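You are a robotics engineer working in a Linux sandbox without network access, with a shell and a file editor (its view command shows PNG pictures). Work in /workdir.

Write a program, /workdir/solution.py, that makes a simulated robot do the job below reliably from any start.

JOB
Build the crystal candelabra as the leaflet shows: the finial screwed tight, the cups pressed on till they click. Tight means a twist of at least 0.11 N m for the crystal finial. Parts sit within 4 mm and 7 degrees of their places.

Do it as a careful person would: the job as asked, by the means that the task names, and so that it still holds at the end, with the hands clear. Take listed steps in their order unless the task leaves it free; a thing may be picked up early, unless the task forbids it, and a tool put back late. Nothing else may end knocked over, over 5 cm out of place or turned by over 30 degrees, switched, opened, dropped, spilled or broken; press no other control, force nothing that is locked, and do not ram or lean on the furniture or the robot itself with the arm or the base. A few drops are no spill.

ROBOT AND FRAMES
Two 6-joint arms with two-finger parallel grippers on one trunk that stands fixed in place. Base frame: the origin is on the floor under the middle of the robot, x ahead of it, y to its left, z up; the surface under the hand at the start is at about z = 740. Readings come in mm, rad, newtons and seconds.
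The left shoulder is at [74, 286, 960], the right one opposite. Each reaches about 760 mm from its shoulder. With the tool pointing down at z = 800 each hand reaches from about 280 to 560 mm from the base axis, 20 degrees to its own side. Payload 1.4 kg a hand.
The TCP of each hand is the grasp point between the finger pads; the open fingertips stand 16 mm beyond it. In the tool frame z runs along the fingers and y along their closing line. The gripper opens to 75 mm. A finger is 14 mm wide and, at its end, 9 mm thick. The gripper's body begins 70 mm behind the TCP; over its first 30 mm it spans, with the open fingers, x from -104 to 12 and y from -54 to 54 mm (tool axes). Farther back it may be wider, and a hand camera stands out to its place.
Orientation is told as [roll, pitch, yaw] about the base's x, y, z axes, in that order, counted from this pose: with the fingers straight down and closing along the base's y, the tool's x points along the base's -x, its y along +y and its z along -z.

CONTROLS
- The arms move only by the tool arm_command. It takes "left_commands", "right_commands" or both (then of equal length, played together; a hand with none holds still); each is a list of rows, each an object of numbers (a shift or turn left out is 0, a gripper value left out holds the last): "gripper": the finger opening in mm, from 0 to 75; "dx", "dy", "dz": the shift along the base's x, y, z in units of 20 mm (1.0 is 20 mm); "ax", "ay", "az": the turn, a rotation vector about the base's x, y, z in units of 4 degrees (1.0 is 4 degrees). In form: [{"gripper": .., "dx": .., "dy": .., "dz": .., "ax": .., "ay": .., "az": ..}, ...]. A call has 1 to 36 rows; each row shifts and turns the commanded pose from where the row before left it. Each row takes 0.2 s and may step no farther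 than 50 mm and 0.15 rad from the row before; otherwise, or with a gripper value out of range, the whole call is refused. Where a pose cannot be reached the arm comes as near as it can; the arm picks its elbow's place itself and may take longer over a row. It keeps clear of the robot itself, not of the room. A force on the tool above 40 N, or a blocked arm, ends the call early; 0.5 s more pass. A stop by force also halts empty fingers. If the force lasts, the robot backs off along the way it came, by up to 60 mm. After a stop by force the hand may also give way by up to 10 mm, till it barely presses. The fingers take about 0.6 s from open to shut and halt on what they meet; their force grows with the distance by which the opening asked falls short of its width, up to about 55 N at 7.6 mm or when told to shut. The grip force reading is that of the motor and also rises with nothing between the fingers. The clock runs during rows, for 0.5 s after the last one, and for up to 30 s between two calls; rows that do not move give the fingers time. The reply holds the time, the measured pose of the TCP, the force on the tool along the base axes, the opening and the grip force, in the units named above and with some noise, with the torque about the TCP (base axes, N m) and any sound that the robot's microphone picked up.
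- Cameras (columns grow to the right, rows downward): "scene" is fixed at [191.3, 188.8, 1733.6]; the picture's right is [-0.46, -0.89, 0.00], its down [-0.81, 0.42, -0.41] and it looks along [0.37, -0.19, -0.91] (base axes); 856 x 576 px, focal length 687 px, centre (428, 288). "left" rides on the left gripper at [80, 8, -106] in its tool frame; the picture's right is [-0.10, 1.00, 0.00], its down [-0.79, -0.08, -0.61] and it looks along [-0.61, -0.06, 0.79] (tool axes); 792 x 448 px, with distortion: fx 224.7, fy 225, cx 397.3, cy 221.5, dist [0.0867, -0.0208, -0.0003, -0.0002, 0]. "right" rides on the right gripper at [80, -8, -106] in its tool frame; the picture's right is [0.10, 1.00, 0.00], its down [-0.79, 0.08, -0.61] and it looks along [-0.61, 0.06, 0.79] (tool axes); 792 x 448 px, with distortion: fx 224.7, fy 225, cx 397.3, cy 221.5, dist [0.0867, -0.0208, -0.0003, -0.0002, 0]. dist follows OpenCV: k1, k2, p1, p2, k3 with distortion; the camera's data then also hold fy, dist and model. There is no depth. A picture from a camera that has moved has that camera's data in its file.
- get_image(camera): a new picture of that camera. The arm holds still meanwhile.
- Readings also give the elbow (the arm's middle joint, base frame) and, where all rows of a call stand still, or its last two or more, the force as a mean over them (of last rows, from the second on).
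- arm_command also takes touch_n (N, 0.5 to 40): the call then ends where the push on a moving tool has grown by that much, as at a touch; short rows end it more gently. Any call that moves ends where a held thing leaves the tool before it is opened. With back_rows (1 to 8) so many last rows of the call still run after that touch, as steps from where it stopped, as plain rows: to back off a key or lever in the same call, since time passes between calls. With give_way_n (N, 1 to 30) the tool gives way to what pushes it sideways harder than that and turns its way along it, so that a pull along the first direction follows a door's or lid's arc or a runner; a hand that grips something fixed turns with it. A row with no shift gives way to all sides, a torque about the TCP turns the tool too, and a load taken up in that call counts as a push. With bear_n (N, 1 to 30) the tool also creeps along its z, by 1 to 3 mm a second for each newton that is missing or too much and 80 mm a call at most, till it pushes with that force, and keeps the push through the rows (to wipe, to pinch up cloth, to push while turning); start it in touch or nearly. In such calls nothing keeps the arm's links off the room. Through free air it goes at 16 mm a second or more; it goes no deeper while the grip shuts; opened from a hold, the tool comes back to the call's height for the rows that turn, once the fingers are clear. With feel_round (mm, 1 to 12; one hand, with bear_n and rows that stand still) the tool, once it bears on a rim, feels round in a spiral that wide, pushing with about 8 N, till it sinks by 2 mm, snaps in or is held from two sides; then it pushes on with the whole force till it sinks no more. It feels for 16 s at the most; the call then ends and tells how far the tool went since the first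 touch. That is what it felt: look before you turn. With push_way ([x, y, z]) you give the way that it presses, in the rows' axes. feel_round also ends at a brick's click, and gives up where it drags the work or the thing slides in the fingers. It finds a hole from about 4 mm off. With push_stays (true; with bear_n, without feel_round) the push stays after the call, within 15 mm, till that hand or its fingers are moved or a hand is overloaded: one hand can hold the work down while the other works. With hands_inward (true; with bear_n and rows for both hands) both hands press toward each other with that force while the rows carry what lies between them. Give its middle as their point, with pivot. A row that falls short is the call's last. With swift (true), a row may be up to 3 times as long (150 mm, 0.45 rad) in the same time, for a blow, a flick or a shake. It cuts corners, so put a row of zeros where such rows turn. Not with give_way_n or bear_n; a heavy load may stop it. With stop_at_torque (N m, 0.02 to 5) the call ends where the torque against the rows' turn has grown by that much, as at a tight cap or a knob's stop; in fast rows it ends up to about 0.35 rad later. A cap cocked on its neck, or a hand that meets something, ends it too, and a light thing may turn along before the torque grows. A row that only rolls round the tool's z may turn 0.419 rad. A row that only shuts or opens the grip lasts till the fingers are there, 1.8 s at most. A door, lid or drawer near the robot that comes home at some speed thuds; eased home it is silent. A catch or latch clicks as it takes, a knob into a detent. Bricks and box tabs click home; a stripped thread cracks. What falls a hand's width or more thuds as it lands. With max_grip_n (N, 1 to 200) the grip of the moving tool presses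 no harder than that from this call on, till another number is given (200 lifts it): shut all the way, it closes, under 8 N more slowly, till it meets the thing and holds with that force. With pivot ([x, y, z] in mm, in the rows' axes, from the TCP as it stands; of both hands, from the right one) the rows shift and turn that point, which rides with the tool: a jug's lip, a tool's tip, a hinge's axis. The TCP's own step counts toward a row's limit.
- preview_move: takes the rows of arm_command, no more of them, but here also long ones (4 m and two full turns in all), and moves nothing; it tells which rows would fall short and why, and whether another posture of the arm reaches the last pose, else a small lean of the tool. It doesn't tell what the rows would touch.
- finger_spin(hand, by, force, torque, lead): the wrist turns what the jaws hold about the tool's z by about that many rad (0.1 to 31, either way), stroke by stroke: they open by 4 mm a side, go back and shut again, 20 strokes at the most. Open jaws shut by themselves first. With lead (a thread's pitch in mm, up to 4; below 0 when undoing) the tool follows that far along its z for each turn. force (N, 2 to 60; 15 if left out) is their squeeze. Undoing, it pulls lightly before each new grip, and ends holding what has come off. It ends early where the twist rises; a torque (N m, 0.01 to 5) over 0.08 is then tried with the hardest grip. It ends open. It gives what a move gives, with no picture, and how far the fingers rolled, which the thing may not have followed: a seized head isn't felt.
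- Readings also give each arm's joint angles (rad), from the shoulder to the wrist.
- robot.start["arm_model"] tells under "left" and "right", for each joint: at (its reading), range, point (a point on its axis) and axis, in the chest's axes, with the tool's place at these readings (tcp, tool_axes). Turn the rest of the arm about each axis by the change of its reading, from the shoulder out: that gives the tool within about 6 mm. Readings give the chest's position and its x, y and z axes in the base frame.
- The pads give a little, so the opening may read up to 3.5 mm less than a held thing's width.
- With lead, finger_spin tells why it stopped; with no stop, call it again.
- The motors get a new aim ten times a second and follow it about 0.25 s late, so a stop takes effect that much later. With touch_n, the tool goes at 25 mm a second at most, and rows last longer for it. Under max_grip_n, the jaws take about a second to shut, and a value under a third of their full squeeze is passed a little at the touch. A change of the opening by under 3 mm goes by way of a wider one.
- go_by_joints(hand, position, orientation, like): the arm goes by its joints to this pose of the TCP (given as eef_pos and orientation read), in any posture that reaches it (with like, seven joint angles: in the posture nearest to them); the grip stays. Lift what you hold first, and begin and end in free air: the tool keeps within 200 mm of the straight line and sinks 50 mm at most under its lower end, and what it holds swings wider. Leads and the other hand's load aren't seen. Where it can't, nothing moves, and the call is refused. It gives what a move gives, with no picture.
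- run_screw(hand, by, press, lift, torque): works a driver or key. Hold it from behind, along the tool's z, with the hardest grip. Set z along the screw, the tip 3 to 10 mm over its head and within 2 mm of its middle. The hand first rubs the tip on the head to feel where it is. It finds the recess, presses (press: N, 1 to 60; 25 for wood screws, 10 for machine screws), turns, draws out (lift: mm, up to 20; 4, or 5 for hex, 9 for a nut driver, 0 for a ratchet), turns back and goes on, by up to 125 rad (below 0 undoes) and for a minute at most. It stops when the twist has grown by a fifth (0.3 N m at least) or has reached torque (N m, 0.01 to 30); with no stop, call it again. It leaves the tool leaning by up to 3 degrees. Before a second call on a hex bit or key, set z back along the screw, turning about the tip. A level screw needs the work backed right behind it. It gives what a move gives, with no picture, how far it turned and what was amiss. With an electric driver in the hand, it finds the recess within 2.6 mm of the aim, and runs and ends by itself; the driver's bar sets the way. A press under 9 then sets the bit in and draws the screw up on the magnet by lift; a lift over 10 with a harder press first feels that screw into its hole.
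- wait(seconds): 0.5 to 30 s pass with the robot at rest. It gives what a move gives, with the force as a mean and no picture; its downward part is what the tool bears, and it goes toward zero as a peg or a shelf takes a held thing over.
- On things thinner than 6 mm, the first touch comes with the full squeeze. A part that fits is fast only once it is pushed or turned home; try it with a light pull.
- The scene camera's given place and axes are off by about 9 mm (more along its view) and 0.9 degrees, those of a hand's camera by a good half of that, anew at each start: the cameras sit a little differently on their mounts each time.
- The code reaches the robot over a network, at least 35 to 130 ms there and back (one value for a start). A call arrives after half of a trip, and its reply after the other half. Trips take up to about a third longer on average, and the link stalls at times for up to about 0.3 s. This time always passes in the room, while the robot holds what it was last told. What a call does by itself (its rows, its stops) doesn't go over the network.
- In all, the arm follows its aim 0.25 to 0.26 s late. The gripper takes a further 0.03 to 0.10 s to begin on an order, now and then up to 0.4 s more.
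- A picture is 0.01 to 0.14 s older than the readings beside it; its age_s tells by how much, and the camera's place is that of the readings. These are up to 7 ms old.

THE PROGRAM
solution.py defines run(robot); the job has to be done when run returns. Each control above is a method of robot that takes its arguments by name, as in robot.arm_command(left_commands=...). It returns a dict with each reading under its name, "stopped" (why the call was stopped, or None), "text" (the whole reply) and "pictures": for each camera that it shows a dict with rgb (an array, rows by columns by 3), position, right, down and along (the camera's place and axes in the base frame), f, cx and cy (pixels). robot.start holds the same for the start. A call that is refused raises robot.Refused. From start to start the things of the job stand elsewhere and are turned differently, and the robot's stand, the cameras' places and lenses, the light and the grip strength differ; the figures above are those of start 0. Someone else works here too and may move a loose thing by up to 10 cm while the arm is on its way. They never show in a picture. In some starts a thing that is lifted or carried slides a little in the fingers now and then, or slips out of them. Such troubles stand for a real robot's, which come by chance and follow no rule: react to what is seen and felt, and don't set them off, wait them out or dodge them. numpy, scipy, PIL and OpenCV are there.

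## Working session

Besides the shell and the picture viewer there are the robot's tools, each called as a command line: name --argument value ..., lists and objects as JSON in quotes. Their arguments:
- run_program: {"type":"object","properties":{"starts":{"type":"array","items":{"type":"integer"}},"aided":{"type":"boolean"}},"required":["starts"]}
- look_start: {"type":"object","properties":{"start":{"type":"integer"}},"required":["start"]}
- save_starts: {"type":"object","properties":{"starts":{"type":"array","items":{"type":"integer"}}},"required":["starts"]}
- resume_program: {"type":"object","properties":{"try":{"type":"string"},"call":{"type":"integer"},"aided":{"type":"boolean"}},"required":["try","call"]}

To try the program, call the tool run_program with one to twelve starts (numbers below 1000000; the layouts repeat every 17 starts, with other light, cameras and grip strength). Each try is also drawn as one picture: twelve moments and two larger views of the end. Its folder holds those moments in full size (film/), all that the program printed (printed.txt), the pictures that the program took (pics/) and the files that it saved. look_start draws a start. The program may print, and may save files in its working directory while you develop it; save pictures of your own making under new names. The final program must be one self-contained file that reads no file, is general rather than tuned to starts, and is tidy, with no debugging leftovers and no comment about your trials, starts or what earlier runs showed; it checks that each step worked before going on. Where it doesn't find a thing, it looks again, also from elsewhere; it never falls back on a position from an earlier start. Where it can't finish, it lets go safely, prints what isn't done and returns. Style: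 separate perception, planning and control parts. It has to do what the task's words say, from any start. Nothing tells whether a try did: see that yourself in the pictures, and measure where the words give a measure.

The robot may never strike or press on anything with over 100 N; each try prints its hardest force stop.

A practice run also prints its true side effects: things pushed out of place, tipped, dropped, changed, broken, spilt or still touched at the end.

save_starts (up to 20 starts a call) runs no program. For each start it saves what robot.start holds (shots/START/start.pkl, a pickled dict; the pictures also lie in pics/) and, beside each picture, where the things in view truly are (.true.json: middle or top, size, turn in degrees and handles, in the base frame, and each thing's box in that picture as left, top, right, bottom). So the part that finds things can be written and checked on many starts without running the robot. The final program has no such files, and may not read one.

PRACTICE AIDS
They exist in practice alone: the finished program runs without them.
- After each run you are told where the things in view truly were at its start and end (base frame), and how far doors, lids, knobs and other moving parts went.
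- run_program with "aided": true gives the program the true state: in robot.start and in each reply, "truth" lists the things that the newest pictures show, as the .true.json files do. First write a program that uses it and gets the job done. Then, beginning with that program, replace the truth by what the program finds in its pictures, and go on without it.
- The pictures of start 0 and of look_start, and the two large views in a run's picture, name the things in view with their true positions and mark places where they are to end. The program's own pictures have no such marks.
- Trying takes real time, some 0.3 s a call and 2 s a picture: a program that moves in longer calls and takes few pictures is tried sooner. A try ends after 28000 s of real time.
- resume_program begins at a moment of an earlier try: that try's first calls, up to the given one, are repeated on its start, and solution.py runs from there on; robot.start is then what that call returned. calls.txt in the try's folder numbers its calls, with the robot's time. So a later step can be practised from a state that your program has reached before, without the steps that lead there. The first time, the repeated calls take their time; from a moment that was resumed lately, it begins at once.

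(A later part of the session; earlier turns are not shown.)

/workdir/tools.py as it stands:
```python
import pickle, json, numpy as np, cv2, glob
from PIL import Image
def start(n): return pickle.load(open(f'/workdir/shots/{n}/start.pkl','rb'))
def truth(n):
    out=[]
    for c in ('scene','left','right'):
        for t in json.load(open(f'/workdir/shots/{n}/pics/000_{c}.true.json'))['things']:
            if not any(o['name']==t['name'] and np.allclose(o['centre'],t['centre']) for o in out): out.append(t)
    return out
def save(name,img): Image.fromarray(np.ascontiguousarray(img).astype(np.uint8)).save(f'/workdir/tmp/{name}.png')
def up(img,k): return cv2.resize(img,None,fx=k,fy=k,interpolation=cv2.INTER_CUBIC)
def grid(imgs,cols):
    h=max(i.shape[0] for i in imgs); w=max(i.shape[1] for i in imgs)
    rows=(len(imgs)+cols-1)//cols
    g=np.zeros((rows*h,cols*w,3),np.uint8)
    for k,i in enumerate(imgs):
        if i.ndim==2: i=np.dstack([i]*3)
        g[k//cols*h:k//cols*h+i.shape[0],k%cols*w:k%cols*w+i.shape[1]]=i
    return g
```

```bash
cd /workdir; ls runs/003_start14 runs/003_start14/pics; head -c 3500 runs/003_start14/printed.txt; head -20 runs/003_start14/calls.txt
```

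```text
runs/003_start14:
calls.txt
film
film.png
log.pkl
pics
printed.txt
solution.py

runs/003_start14/pics:
000_left.json
000_left.png
000_right.json
000_right.png
000_scene.json
000_scene.png
002_left.json
002_left.png
016_scene.json
016_scene.png
018_left.json
018_left.png
020_left.json
020_left.png
022_left.json
022_left.png
025_left.json
025_left.png
027_left.json
027_left.png
029_left.json
029_left.png
031_left.json
031_left.png
034_left.json
034_left.png
036_left.json
036_left.png
040_right.json
040_right.png
042_right.json
042_right.png
044_right.json
044_right.png
046_right.json
046_right.png
049_right.json
049_right.png
051_right.json
051_right.png
053_right.json
053_right.png
054_scene.json
054_scene.png
/workdir/runs/003_start14 ['.link', 'solution.py', 'printed.txt', 'pics'] True ['Refused', 'start']
 left t=2.5 to [300. 300. 960.] err [-1.6  2.1  0.7] [ 0.52 -0.17  0.29] F [0.6, 0.1, 0.6] w 75.1 0.1 None [] 1.6
t: 2.5
left_eef_pos: [298.4, 302.1, 960.7]
left_orientation: [0.009, -0.003, 0.005]
left_contact_force: [0.6, 0.1, 0.6]
left_ft_torque: [0.02, 0.01, 0.05]
left_width: 75.1
left_grip_force: 0.1
left_joint angles: [-0.003, 0.038, 0.0, 1.862, 1.236, 1.58, 0.003]
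left_elbow: [90.1, 300.9, 1221.9]
right_eef_pos: [231.3, -493.7, 1003.8]
right_orientation: [-0.017, -0.002, -0.002]
right_contact_force: [-0.2, -0.5, 1.0]
right_ft_torque: [0.0, -0.01, -0.02]
right_width: 75.1
right_grip_force: 0.0
right_joint angles: [-0.726, 0.059, 0.0, 1.67, 1.4, 1.583, -0.726]
right_elbow: [85.6, -324.3, 1224.7]
left joints allow a turn about the tool's z of: [2.094, -2.094]
chest position: [-0.1, 0.1, 960.0]
chest axes: [[1.0, 0.0, 0.0], [0.0, 1.0, 0.0], [0.0, 0.0, 1.0]]
['stopped', 'text', 't', 'left_eef_pos', 'left_orientation', 'left_contact_force', 'left_ft_torque', 'left_width', 'left_grip_force', 'left_joint angles', 'left_elbow', 'right_eef_pos', 'right_orientation', 'right_contact_force', 'right_ft_torque', 'right_width', 'right_grip_force', 'right_joint angles', 'right_elbow', "left joints allow a turn about the tool's z of", 'chest position', 'chest axes', 'truth', 'pictures']
taken
['stopped', 'text', 'taken', 'truth', 'pictures']
 left t=3.3 to [300. 300. 960.] err [-1.7  2.2  0.8] [ 0.52 -0.23  0.4 ] F [-0.5, -0.5, -0.3] w 75.1 0.0 None [] 0.5
 left t=4.1 to [300. 300. 960.] err [-1.7  2.2  0.8] [ 0.52 -0.23  0.4 ] F [-0.8, -0.1, 1.0] w 75.1 0.0 None [] 0.6
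 left t=4.9 to [301. 300. 960.] err [-2.   2.1  0. ] [0.52 0.12 0.34] F [-2.6, 0.7, -1.5] w 75.1 0.1 None [] 0.5
 left t=5.7 to [302. 300. 960.] err [-1.3  1.9 -0.4] [0.52 0.12 0.34] F [-0.8, 0.1, -0.1] w 75.1 0.0 None [] 0.5
 left t=6.5 to [303. 300. 960.] err [-2.3  1.9 -0.4] [0.52 0.   0.34] F [-1.4, 0.2, -0.6] w 75.1 0.1 None [] 0.7
 left t=7.3 to [304. 300. 960.] err [-1.7  1.5  0.3] [ 0.52 -0.11  0.29] F [-3.1, -0.1, -1.1] w 75.1 0.1 None [] 0.5
 left t=8.1 to [304. 300. 961.] err [-1.8  1.5 -0.6] [ 0.52 -0.11  0.29] F [-1.1, -0.2, -0.3] w 75.1 0.0 None [] 0.5
 left t=8.9 to [304. 300. 962.] err [-0.3  1.9  0.2] [ 0.52 -0.23  0.29] F [-2.2, -1.0, -1.0] w 75.1 0.0 None [] 0.5
 left t=9.6 to [304. 300. 963.] err [-1.   1.9 -0.7] [ 0.52 -0.11  0.29] F [-0.7, -0.5, 0.2] w 75.1 0.0 None [] 0.4
 left t=10.4 to [304. 300. 964.] err [-0.5  2.  -0.3] [ 0.52 -0.11  0.29] F [-0.7, -0.3, -0.3] w 75.1 0.0 None [] 0.5
 right t=12.4 to [ 300. -330.  960.] err [-1.3 -1.  -2.4] [ 0.    0.23 -0.11] F [-2.2, -0.2, -1.5] w 75.1 0.1 None [] 1.3
 left t=14.4 to [390. 220. 860.] err [-2.8  2.2  3.3] [0.29 0.   0.29] F [-4.2, 1.4, -0.5] w 75.1 0.0 None [] 1.3
 left t=15.9 to [390. 260. 830.] err [-1.3 -2.   0.9] [-0.27  0.29  0.19] F [2.6, 0.3, -1.0] w 75.1 0.1 None [] 0.8
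 left t=17.1 to [390. 185. 830.] err [-1.5  0.3  1.5] [-0.05  0.57 -0.03] F [-1.2, 1.5, 0.6] w 75.1 0.1 None [] 0.7
 left t=18.8 to [480. 230. 850.] err [-1.  -0.4  1.6] [ 0.28 -0.2   0.34] F [-3.4, -0.5, 0.1] w 75.1 0.1 None [] 0.8
 left t=19.9 to [530. 230. 850.] err [-1.8  0.1  1.8] [ 0.28 -0.2   0.45] F [-5.1, 0.5, -0.7] w 75.1 0.1 None [] 0.5
 left t=21.6 to [450. 230. 840.] err [ 0.4  2.5 -1.9] [0.   0.58 0.  ] F [2.2, -0.5, -0.7] w 75.1 0.0 None [] 0.9
 left t=23.7 to [420. 100. 930.] err [-0.9  5.9  2.9] [-0.2  -0.24  0.7 ] 1 2.5 s arm_command
2 2.5 s get_image
3 3.3 s arm_command
4 4.1 s arm_command
5 4.9 s arm_command
6 5.7 s arm_command
7 6.5 s arm_command
8 7.3 s arm_command
9 8.1 s arm_command
10 8.9 s arm_command
11 9.6 s arm_command
12 10.4 s arm_command
13 12.4 s arm_command
14 12.5 s get_image
15 14.4 s arm_command
16 14.5 s get_image
17 15.9 s arm_command
18 15.9 s get_image
19 17.1 s arm_command
20 17.2 s get_image
```

View /workdir/runs/003_start14/film.png

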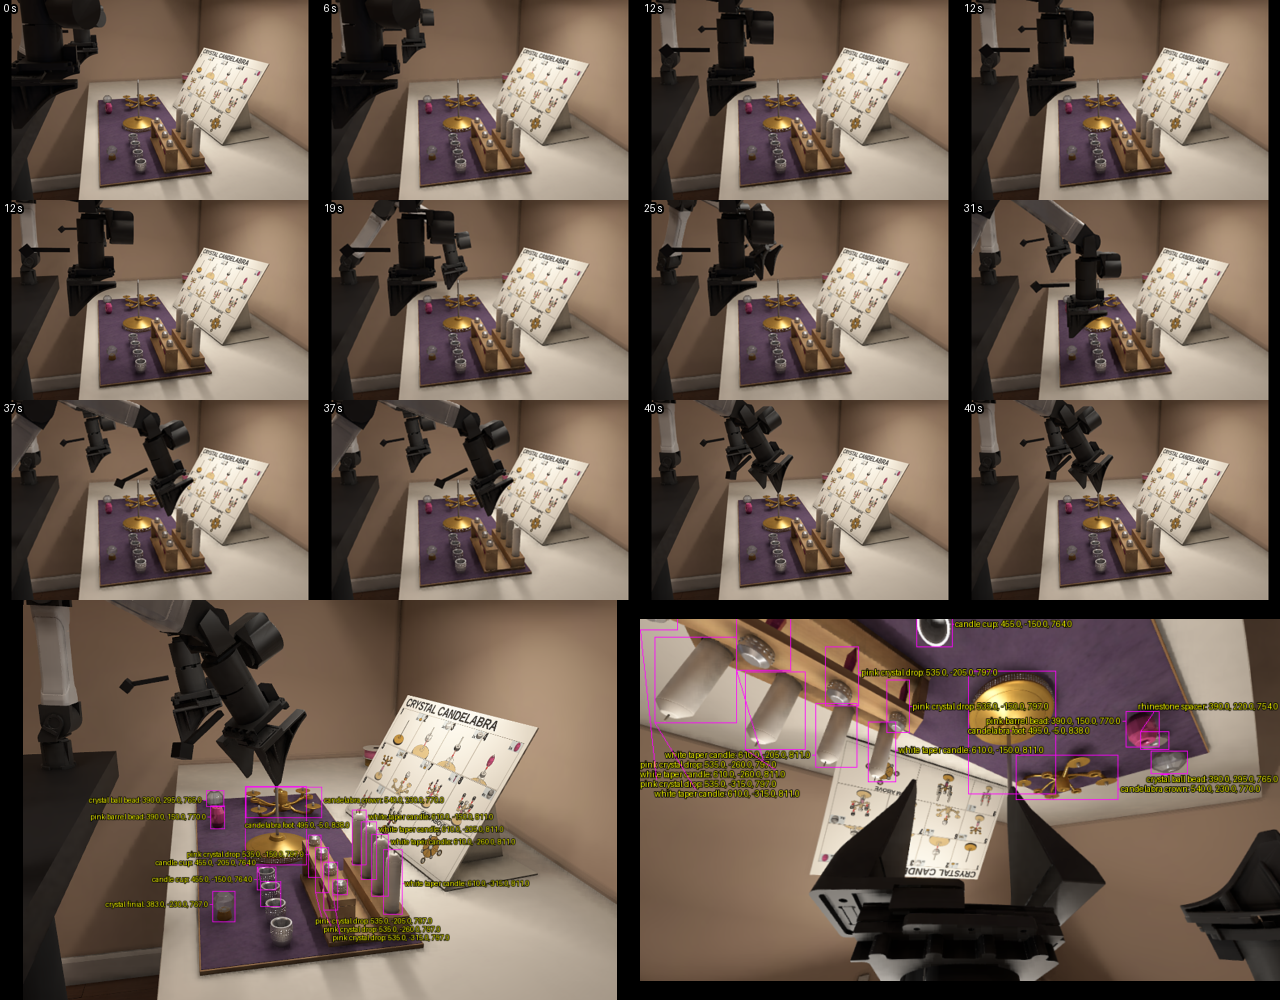

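```bash
cd /workdir; cat >> tools.py <<'EOF'
def log(run): return pickle.load(open(glob.glob(f'/workdir/runs/{run:03d}_*/log.pkl')[0],'rb'))
def pics(run): return [(c,p,d) for d in log(run) if 'pictures' in d for c,p in d['pictures'].items()]
def flip(im): return np.ascontiguousarray(im[::-1,::-1])
EOF
python3 -c "
from tools import *
P=pics(3)
print([(i,c) for i,(c,p,d) in enumerate(P)])
save('a',grid([flip(p['rgb']) for c,p,d in P[2:10]],2))
save('b',grid([flip(p['rgb']) for c,p,d in P[10:18]],2))
print(P[3][2]['truth'][:2])
"
```

```text
[(0, 'left'), (1, 'scene'), (2, 'left'), (3, 'left'), (4, 'left'), (5, 'left'), (6, 'left'), (7, 'left'), (8, 'left'), (9, 'left'), (10, 'left'), (11, 'right'), (12, 'right'), (13, 'right'), (14, 'right'), (15, 'right'), (16, 'right'), (17, 'right'), (18, 'scene')]
[{'name': 'candelabra foot', 'centre': [495.0, -5.0, 838.0], 'size': [120.0, 120.0, 180.0], 'yaw': -90.0, 'tilt': 0, 'foot_top_z': [748.0, 928.0]}, {'name': 'crystal ball bead', 'centre': [390.0, 295.0, 765.0], 'size': [40.0, 40.0, 34.0], 'yaw': -90.0, 'tilt': 0, 'foot_top_z': [748.0, 782.0]}]
```

View /workdir/tmp/a.png

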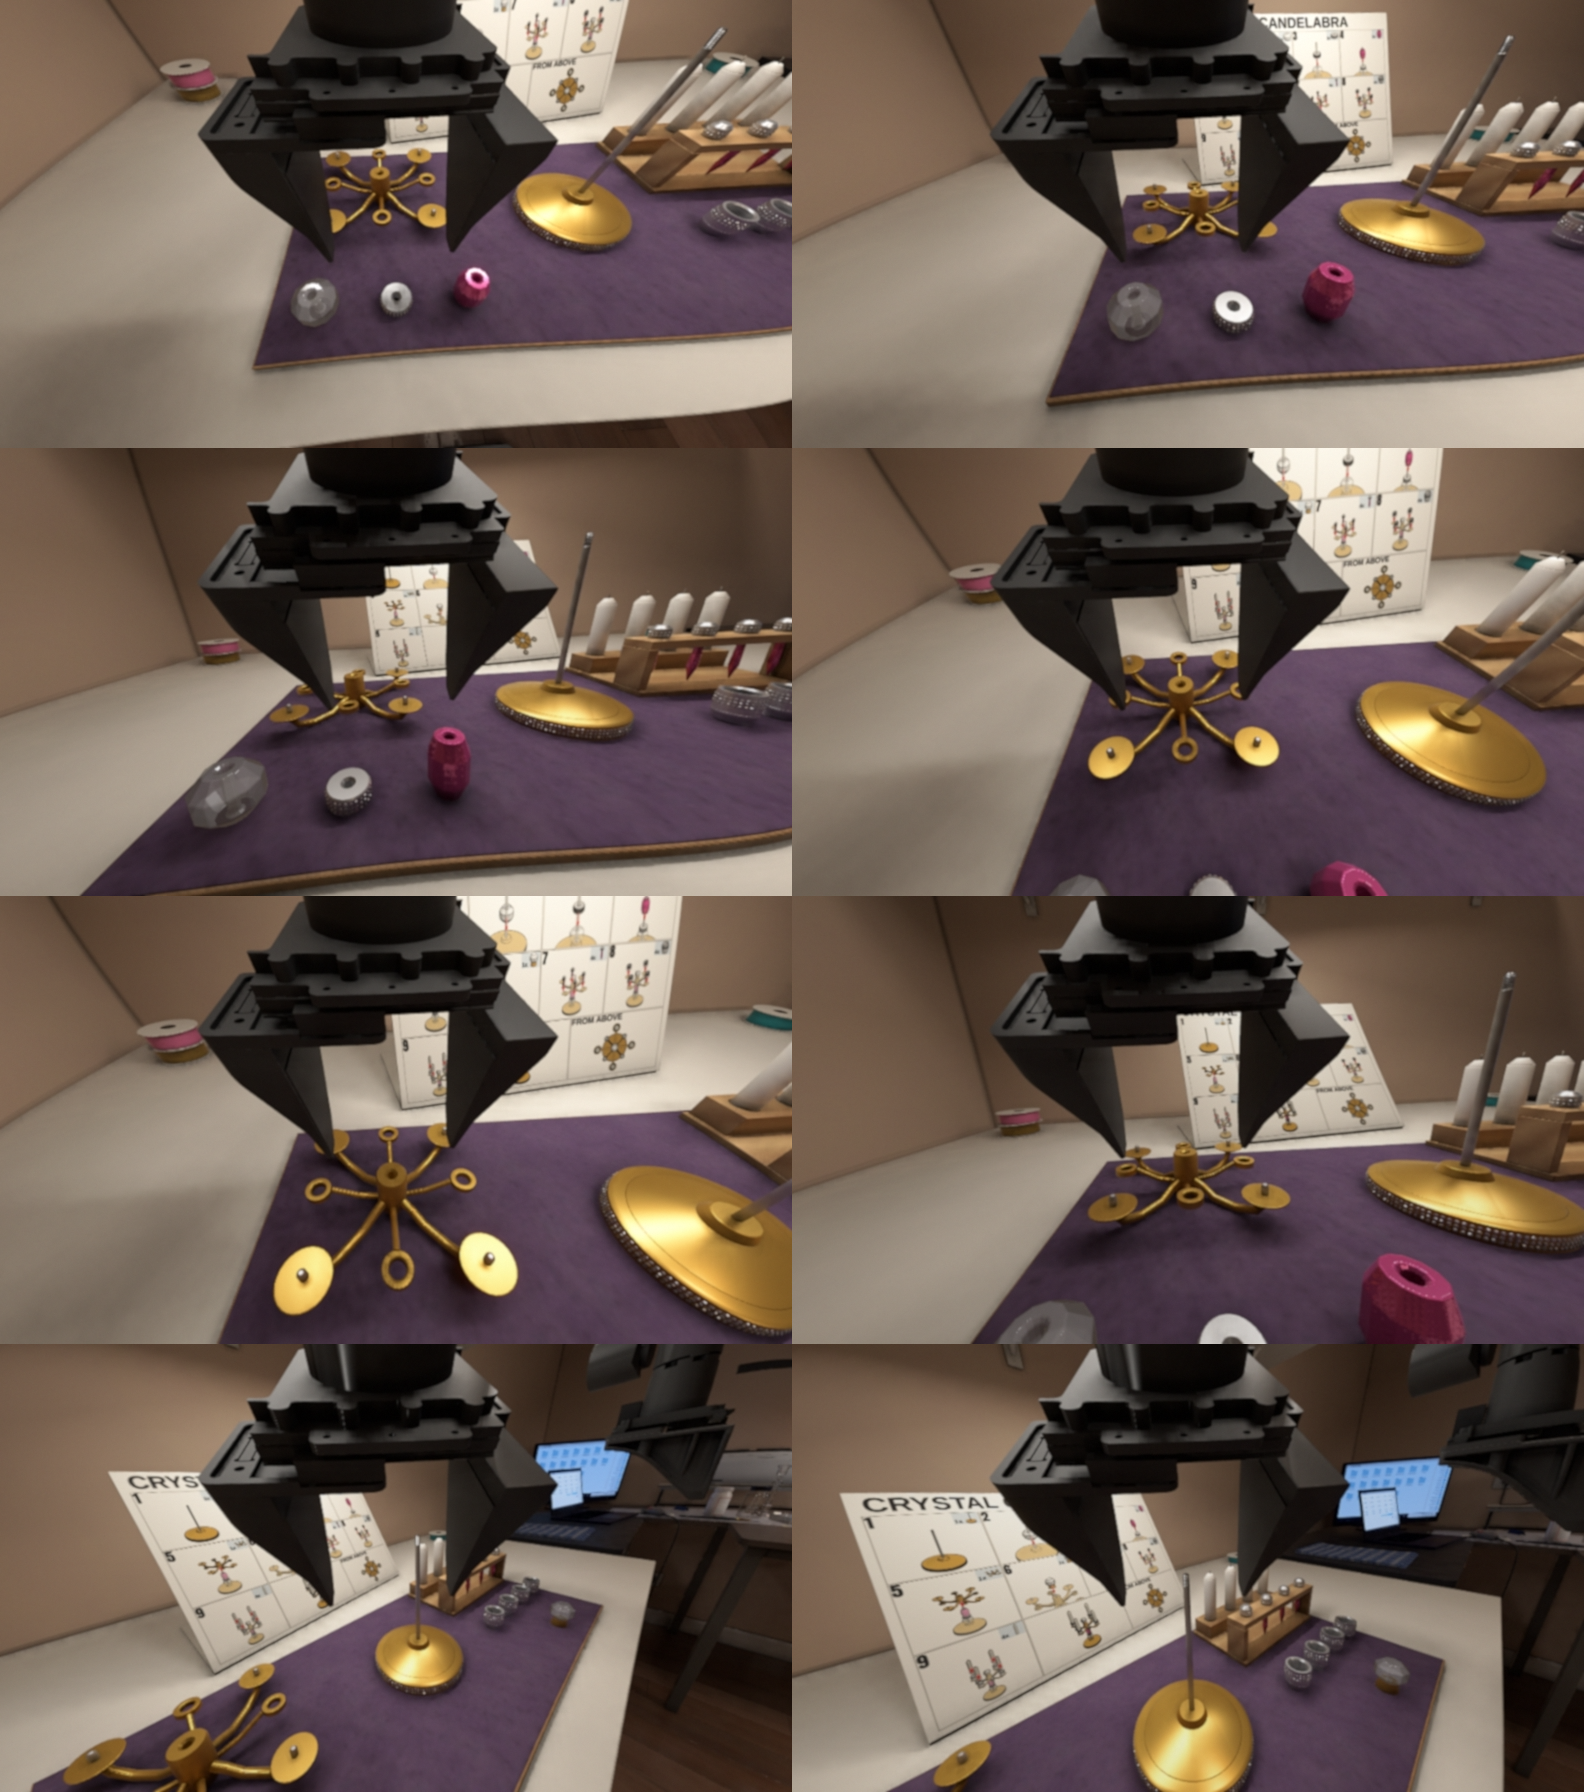

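View /workdir/tmp/b.png

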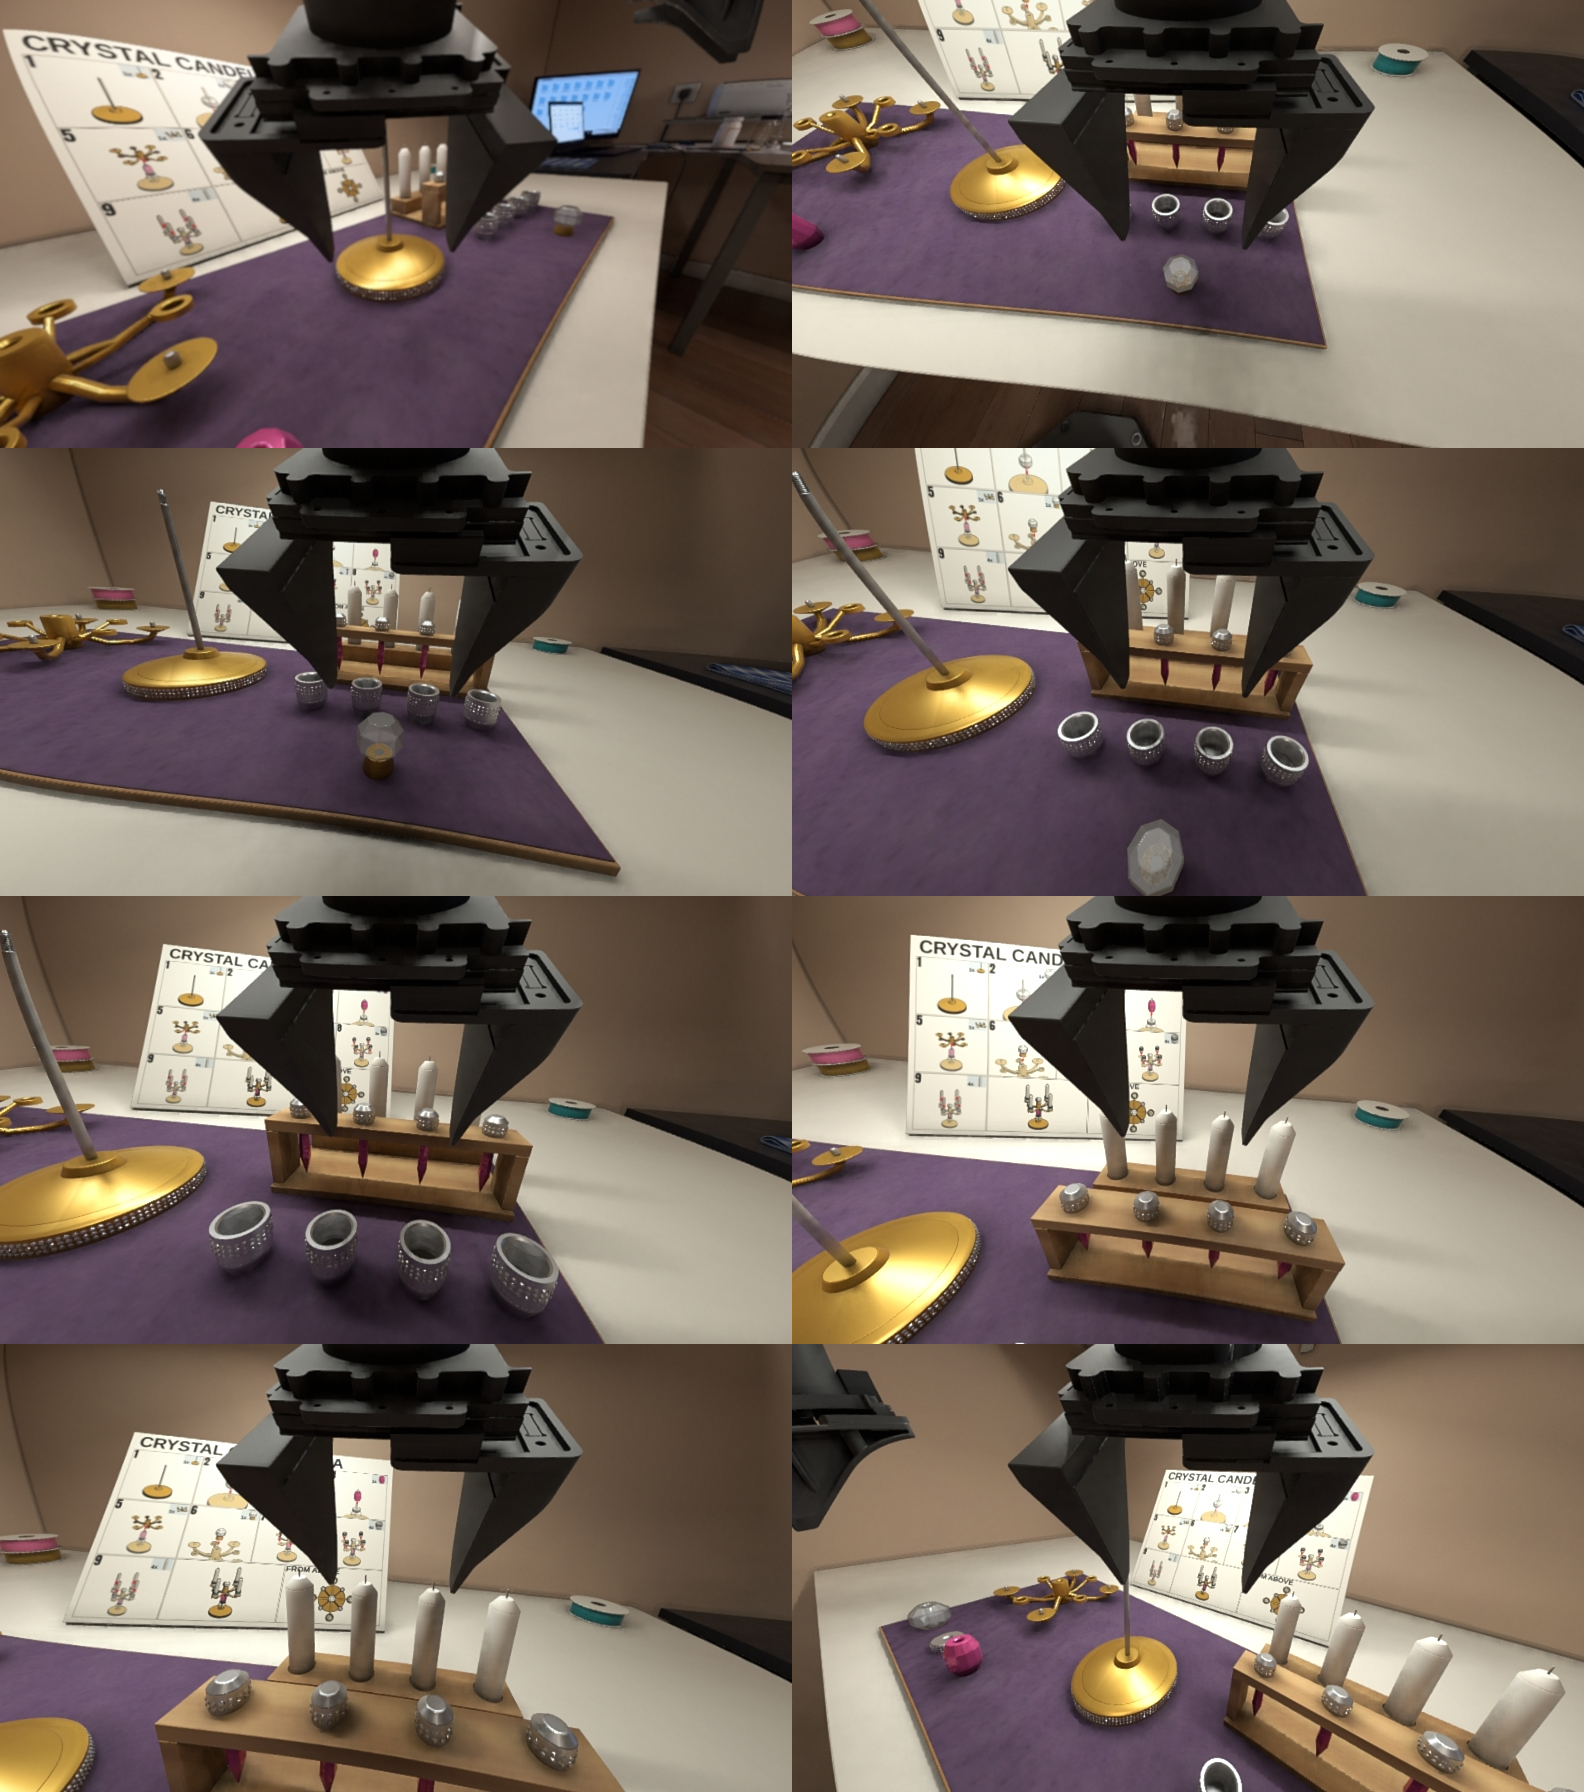

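```bash
cd /workdir; cat >> tools.py <<'EOF'
from scipy.spatial.transform import Rotation as Rot
np.set_printoptions(precision=2,suppress=True,linewidth=170)
def camR(p):
    R=np.array([p['right'],p['down'],p['along']]).T
    u,_,v=np.linalg.svd(R); return u@v
def proj(p,X,R=None,C=None):
    R=camR(p) if R is None else R; C=np.array(p['position']) if C is None else C
    Y=(np.asarray(X,float)-C)@R; x=Y[...,0]/Y[...,2]; y=Y[...,1]/Y[...,2]
    if 'dist' in p:
        k1,k2,p1,p2,k3=p['dist']; r2=x*x+y*y; d=1+k1*r2+k2*r2*r2
        x,y=x*d+2*p1*x*y+p2*(r2+2*x*x),y*d+p1*(r2+2*y*y)+2*p2*x*y
    return np.stack([p['f']*x+p['cx'],p.get('fy',p['f'])*y+p['cy']],-1)
def circ(c,r,n=40):
    a=np.linspace(0,2*np.pi,n,endpoint=False); return np.array(c)+np.c_[r*np.cos(a),r*np.sin(a),0*a]
def crop(im,x0,y0,x1,y1,k,ticks=10,fl=False):
    c=cv2.resize(im[y0:y1,x0:x1],None,fx=k,fy=k,interpolation=cv2.INTER_CUBIC)
    if fl: c=flip(c)
    H,W=c.shape[:2]
    if ticks:
      for x in range((x0//ticks+1)*ticks,x1,ticks):
        u=int((x-x0+.5)*k); u=W-u if fl else u; cv2.line(c,(u,0),(u,6),(0,255,0)); cv2.putText(c,str(x),(u-12,18),0,.35,(0,255,0))
      for y in range((y0//ticks+1)*ticks,y1,ticks):
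        v=int((y-y0+.5)*k); v=H-v if fl else v; cv2.line(c,(0,v),(6,v),(0,255,0)); cv2.putText(c,str(y),(8,v+4),0,.35,(0,255,0))
    return c
EOF
python3 -c "
from tools import *
P=pics(3); T=truth(14); out=[]
for i in (2,4,6,9,12,14,16,17):
    c,p,d=P[i]; im=p['rgb'].copy()
    for t in T:
        if 'crown' in t['name']: continue
        for z in t['foot_top_z']:
            X=circ(t['centre'][:2]+[z],t['size'][0]/2 if z<900 else 3)
            Y=(X-p['position'])@camR(p)
            if (Y[:,2]/np.linalg.norm(Y,axis=1)).min()>.45: cv2.polylines(im,[np.int32(proj(p,X)*8)],True,(0,255,0),1,cv2.LINE_AA,3)
    out.append(flip(im))
save('a',grid(out,2))
"
```

```text
(no output)
```

View /workdir/tmp/a.png

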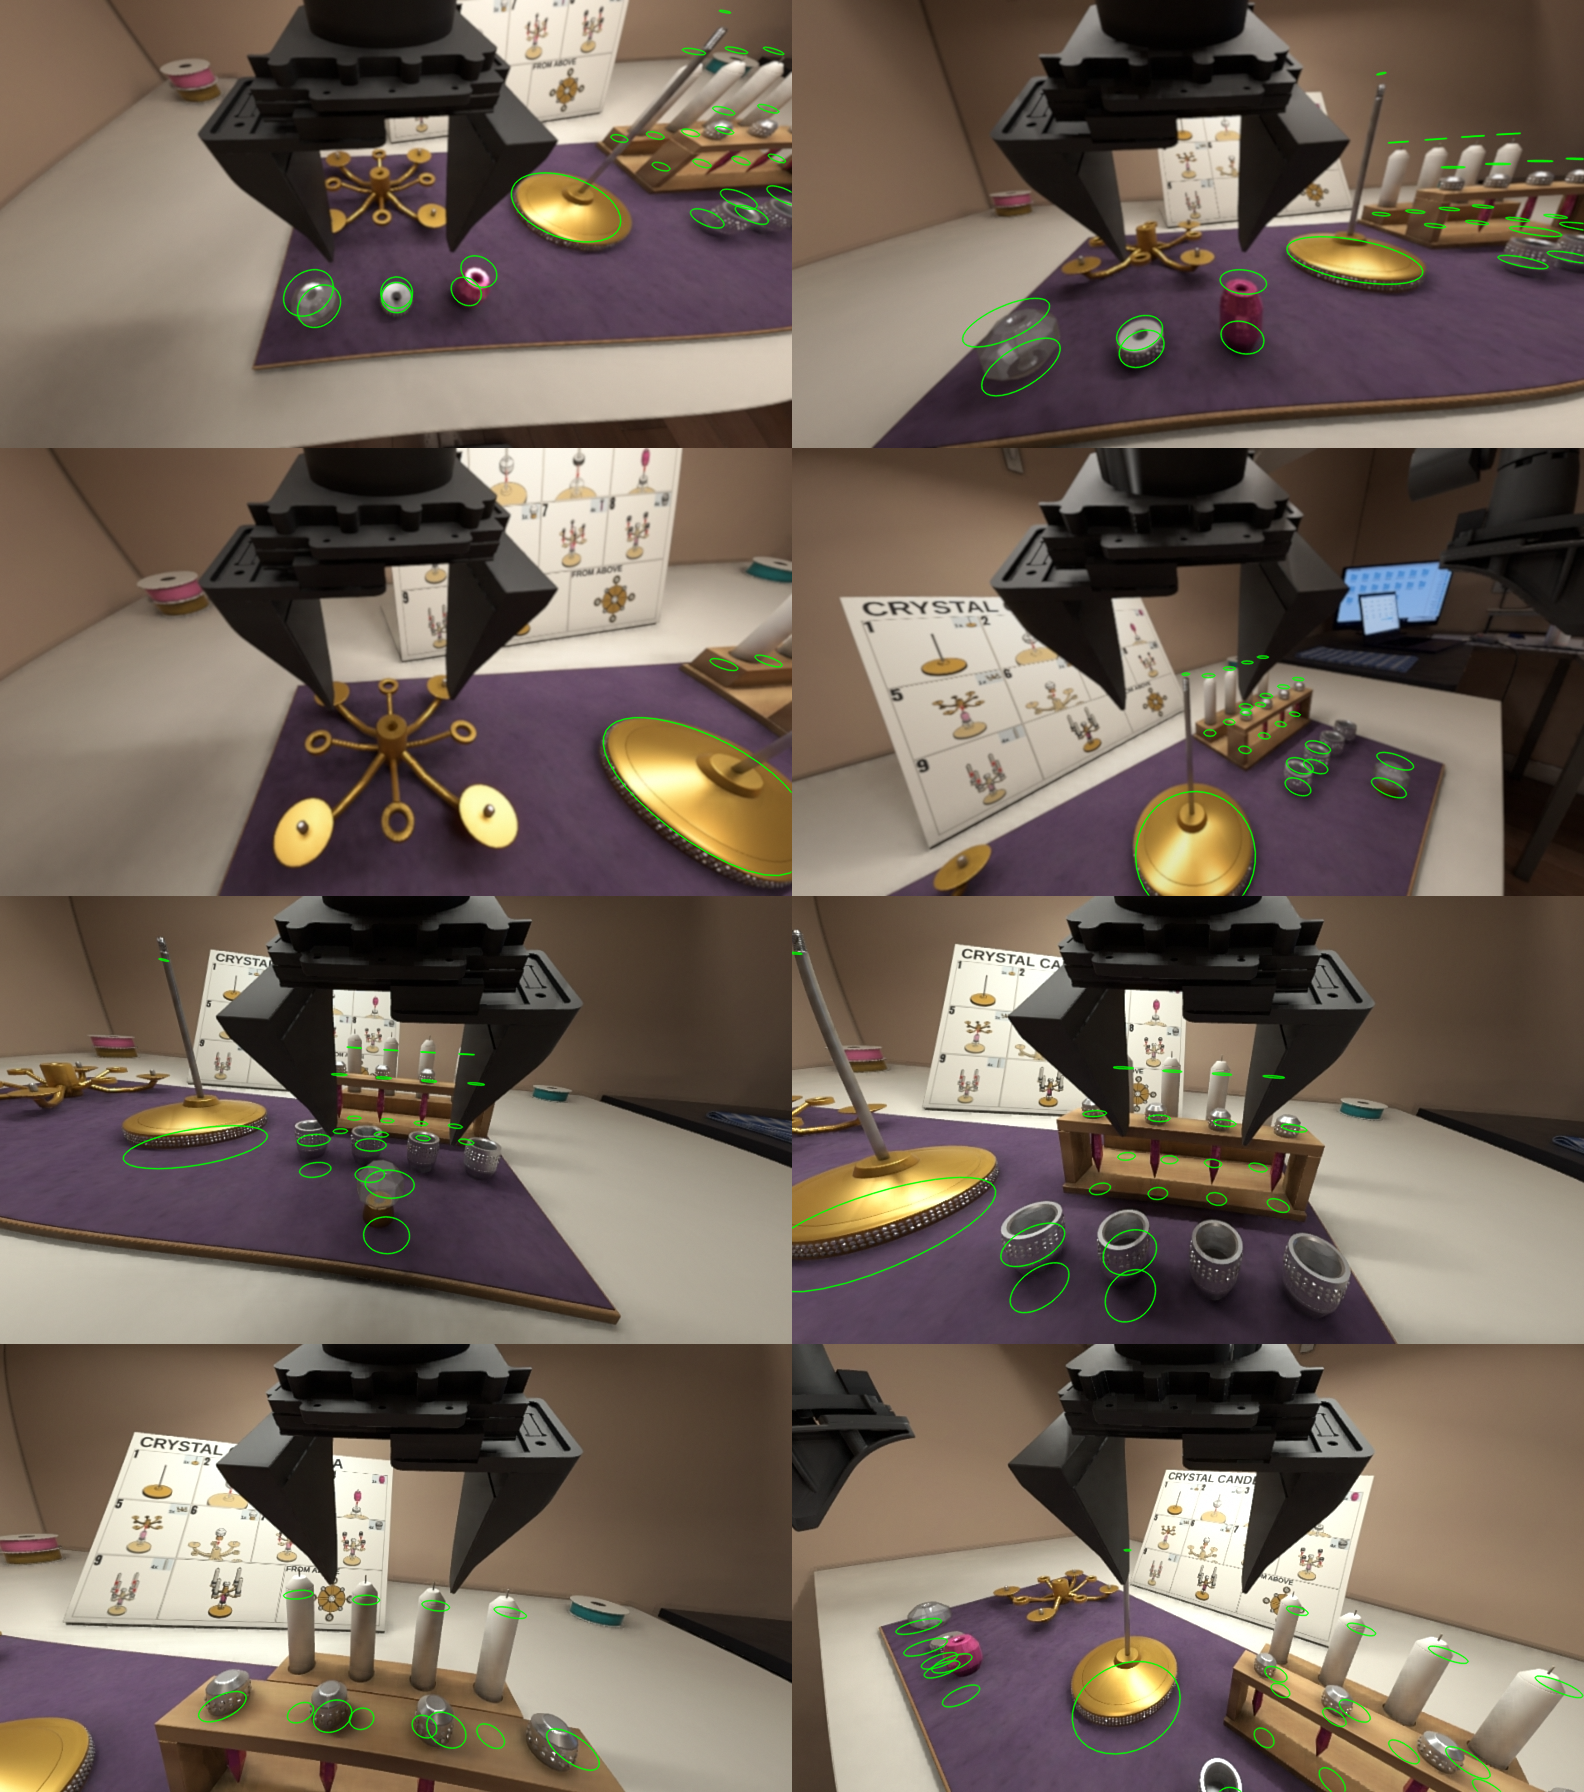

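```bash
cd /workdir; cat >> tools.py <<'EOF'
def rays(p,uv,R=None):
    R=camR(p) if R is None else R
    K=np.array([[p['f'],0,p['cx']],[0,p.get('fy',p['f']),p['cy']],[0,0,1]])
    xy=cv2.undistortPointsIter(np.asarray(uv,float).reshape(-1,1,2),K,np.array(p.get('dist',np.zeros(5))),None,None,(3,50,1e-9)).reshape(-1,2)
    return np.c_[xy,np.ones(len(xy))]@R.T
def back(p,uv,z,R=None,C=None):
    C=np.array(p['position']) if C is None else C
    d=rays(p,uv,R); return C+d*((z-C[2])/d[:,2])[:,None]
EOF
python3 -c "
from tools import *
out=[]
for n in (1,6,8,11,12,13,15):
    p=start(n)['pictures']['scene']; im=p['rgb'].astype(float)
    m=((im[...,2]>im[...,1]*1.15)&(im[...,0]>im[...,1]*1.1)&(im[...,2]>30)).astype(np.uint8)
    m=cv2.morphologyEx(m,cv2.MORPH_OPEN,np.ones((3,3)))
    v,u=np.nonzero(m); X=back(p,np.c_[u,v],748); k=(abs(X[:,0]-500)<220)&(abs(X[:,1])<420)
    r=cv2.minAreaRect(X[k,:2].astype(np.float32)); print(n,np.round(r[0]),np.round(r[1]),round(r[2],1))
P=pics(3)
save('a',grid([crop(P[14][1]['rgb'],240,30,590,280,4,20,True)],1))
save('b',grid([crop(P[12][1]['rgb'],370,100,450,200,7,10,True),crop(P[16][1]['rgb'],390,30,490,230,4,10,True),crop(P[14][1]['rgb'],730,330,792,430,7,10,True),crop(P[4][1]['rgb'],300,60,620,180,3,20,True)],2))
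"
```

```text
1 [502.  13.] [703. 298.] 89.6
6 [478.   9.] [684. 289.] 89.8
8 [499.  -5.] [696. 296.] 89.6
11 [495. -23.] [704. 297.] 89.7
12 [501.  11.] [693. 295.] 89.0
13 [495.  20.] [684. 290.] 89.6
15 [507.  15.] [687. 293.] 89.3
```

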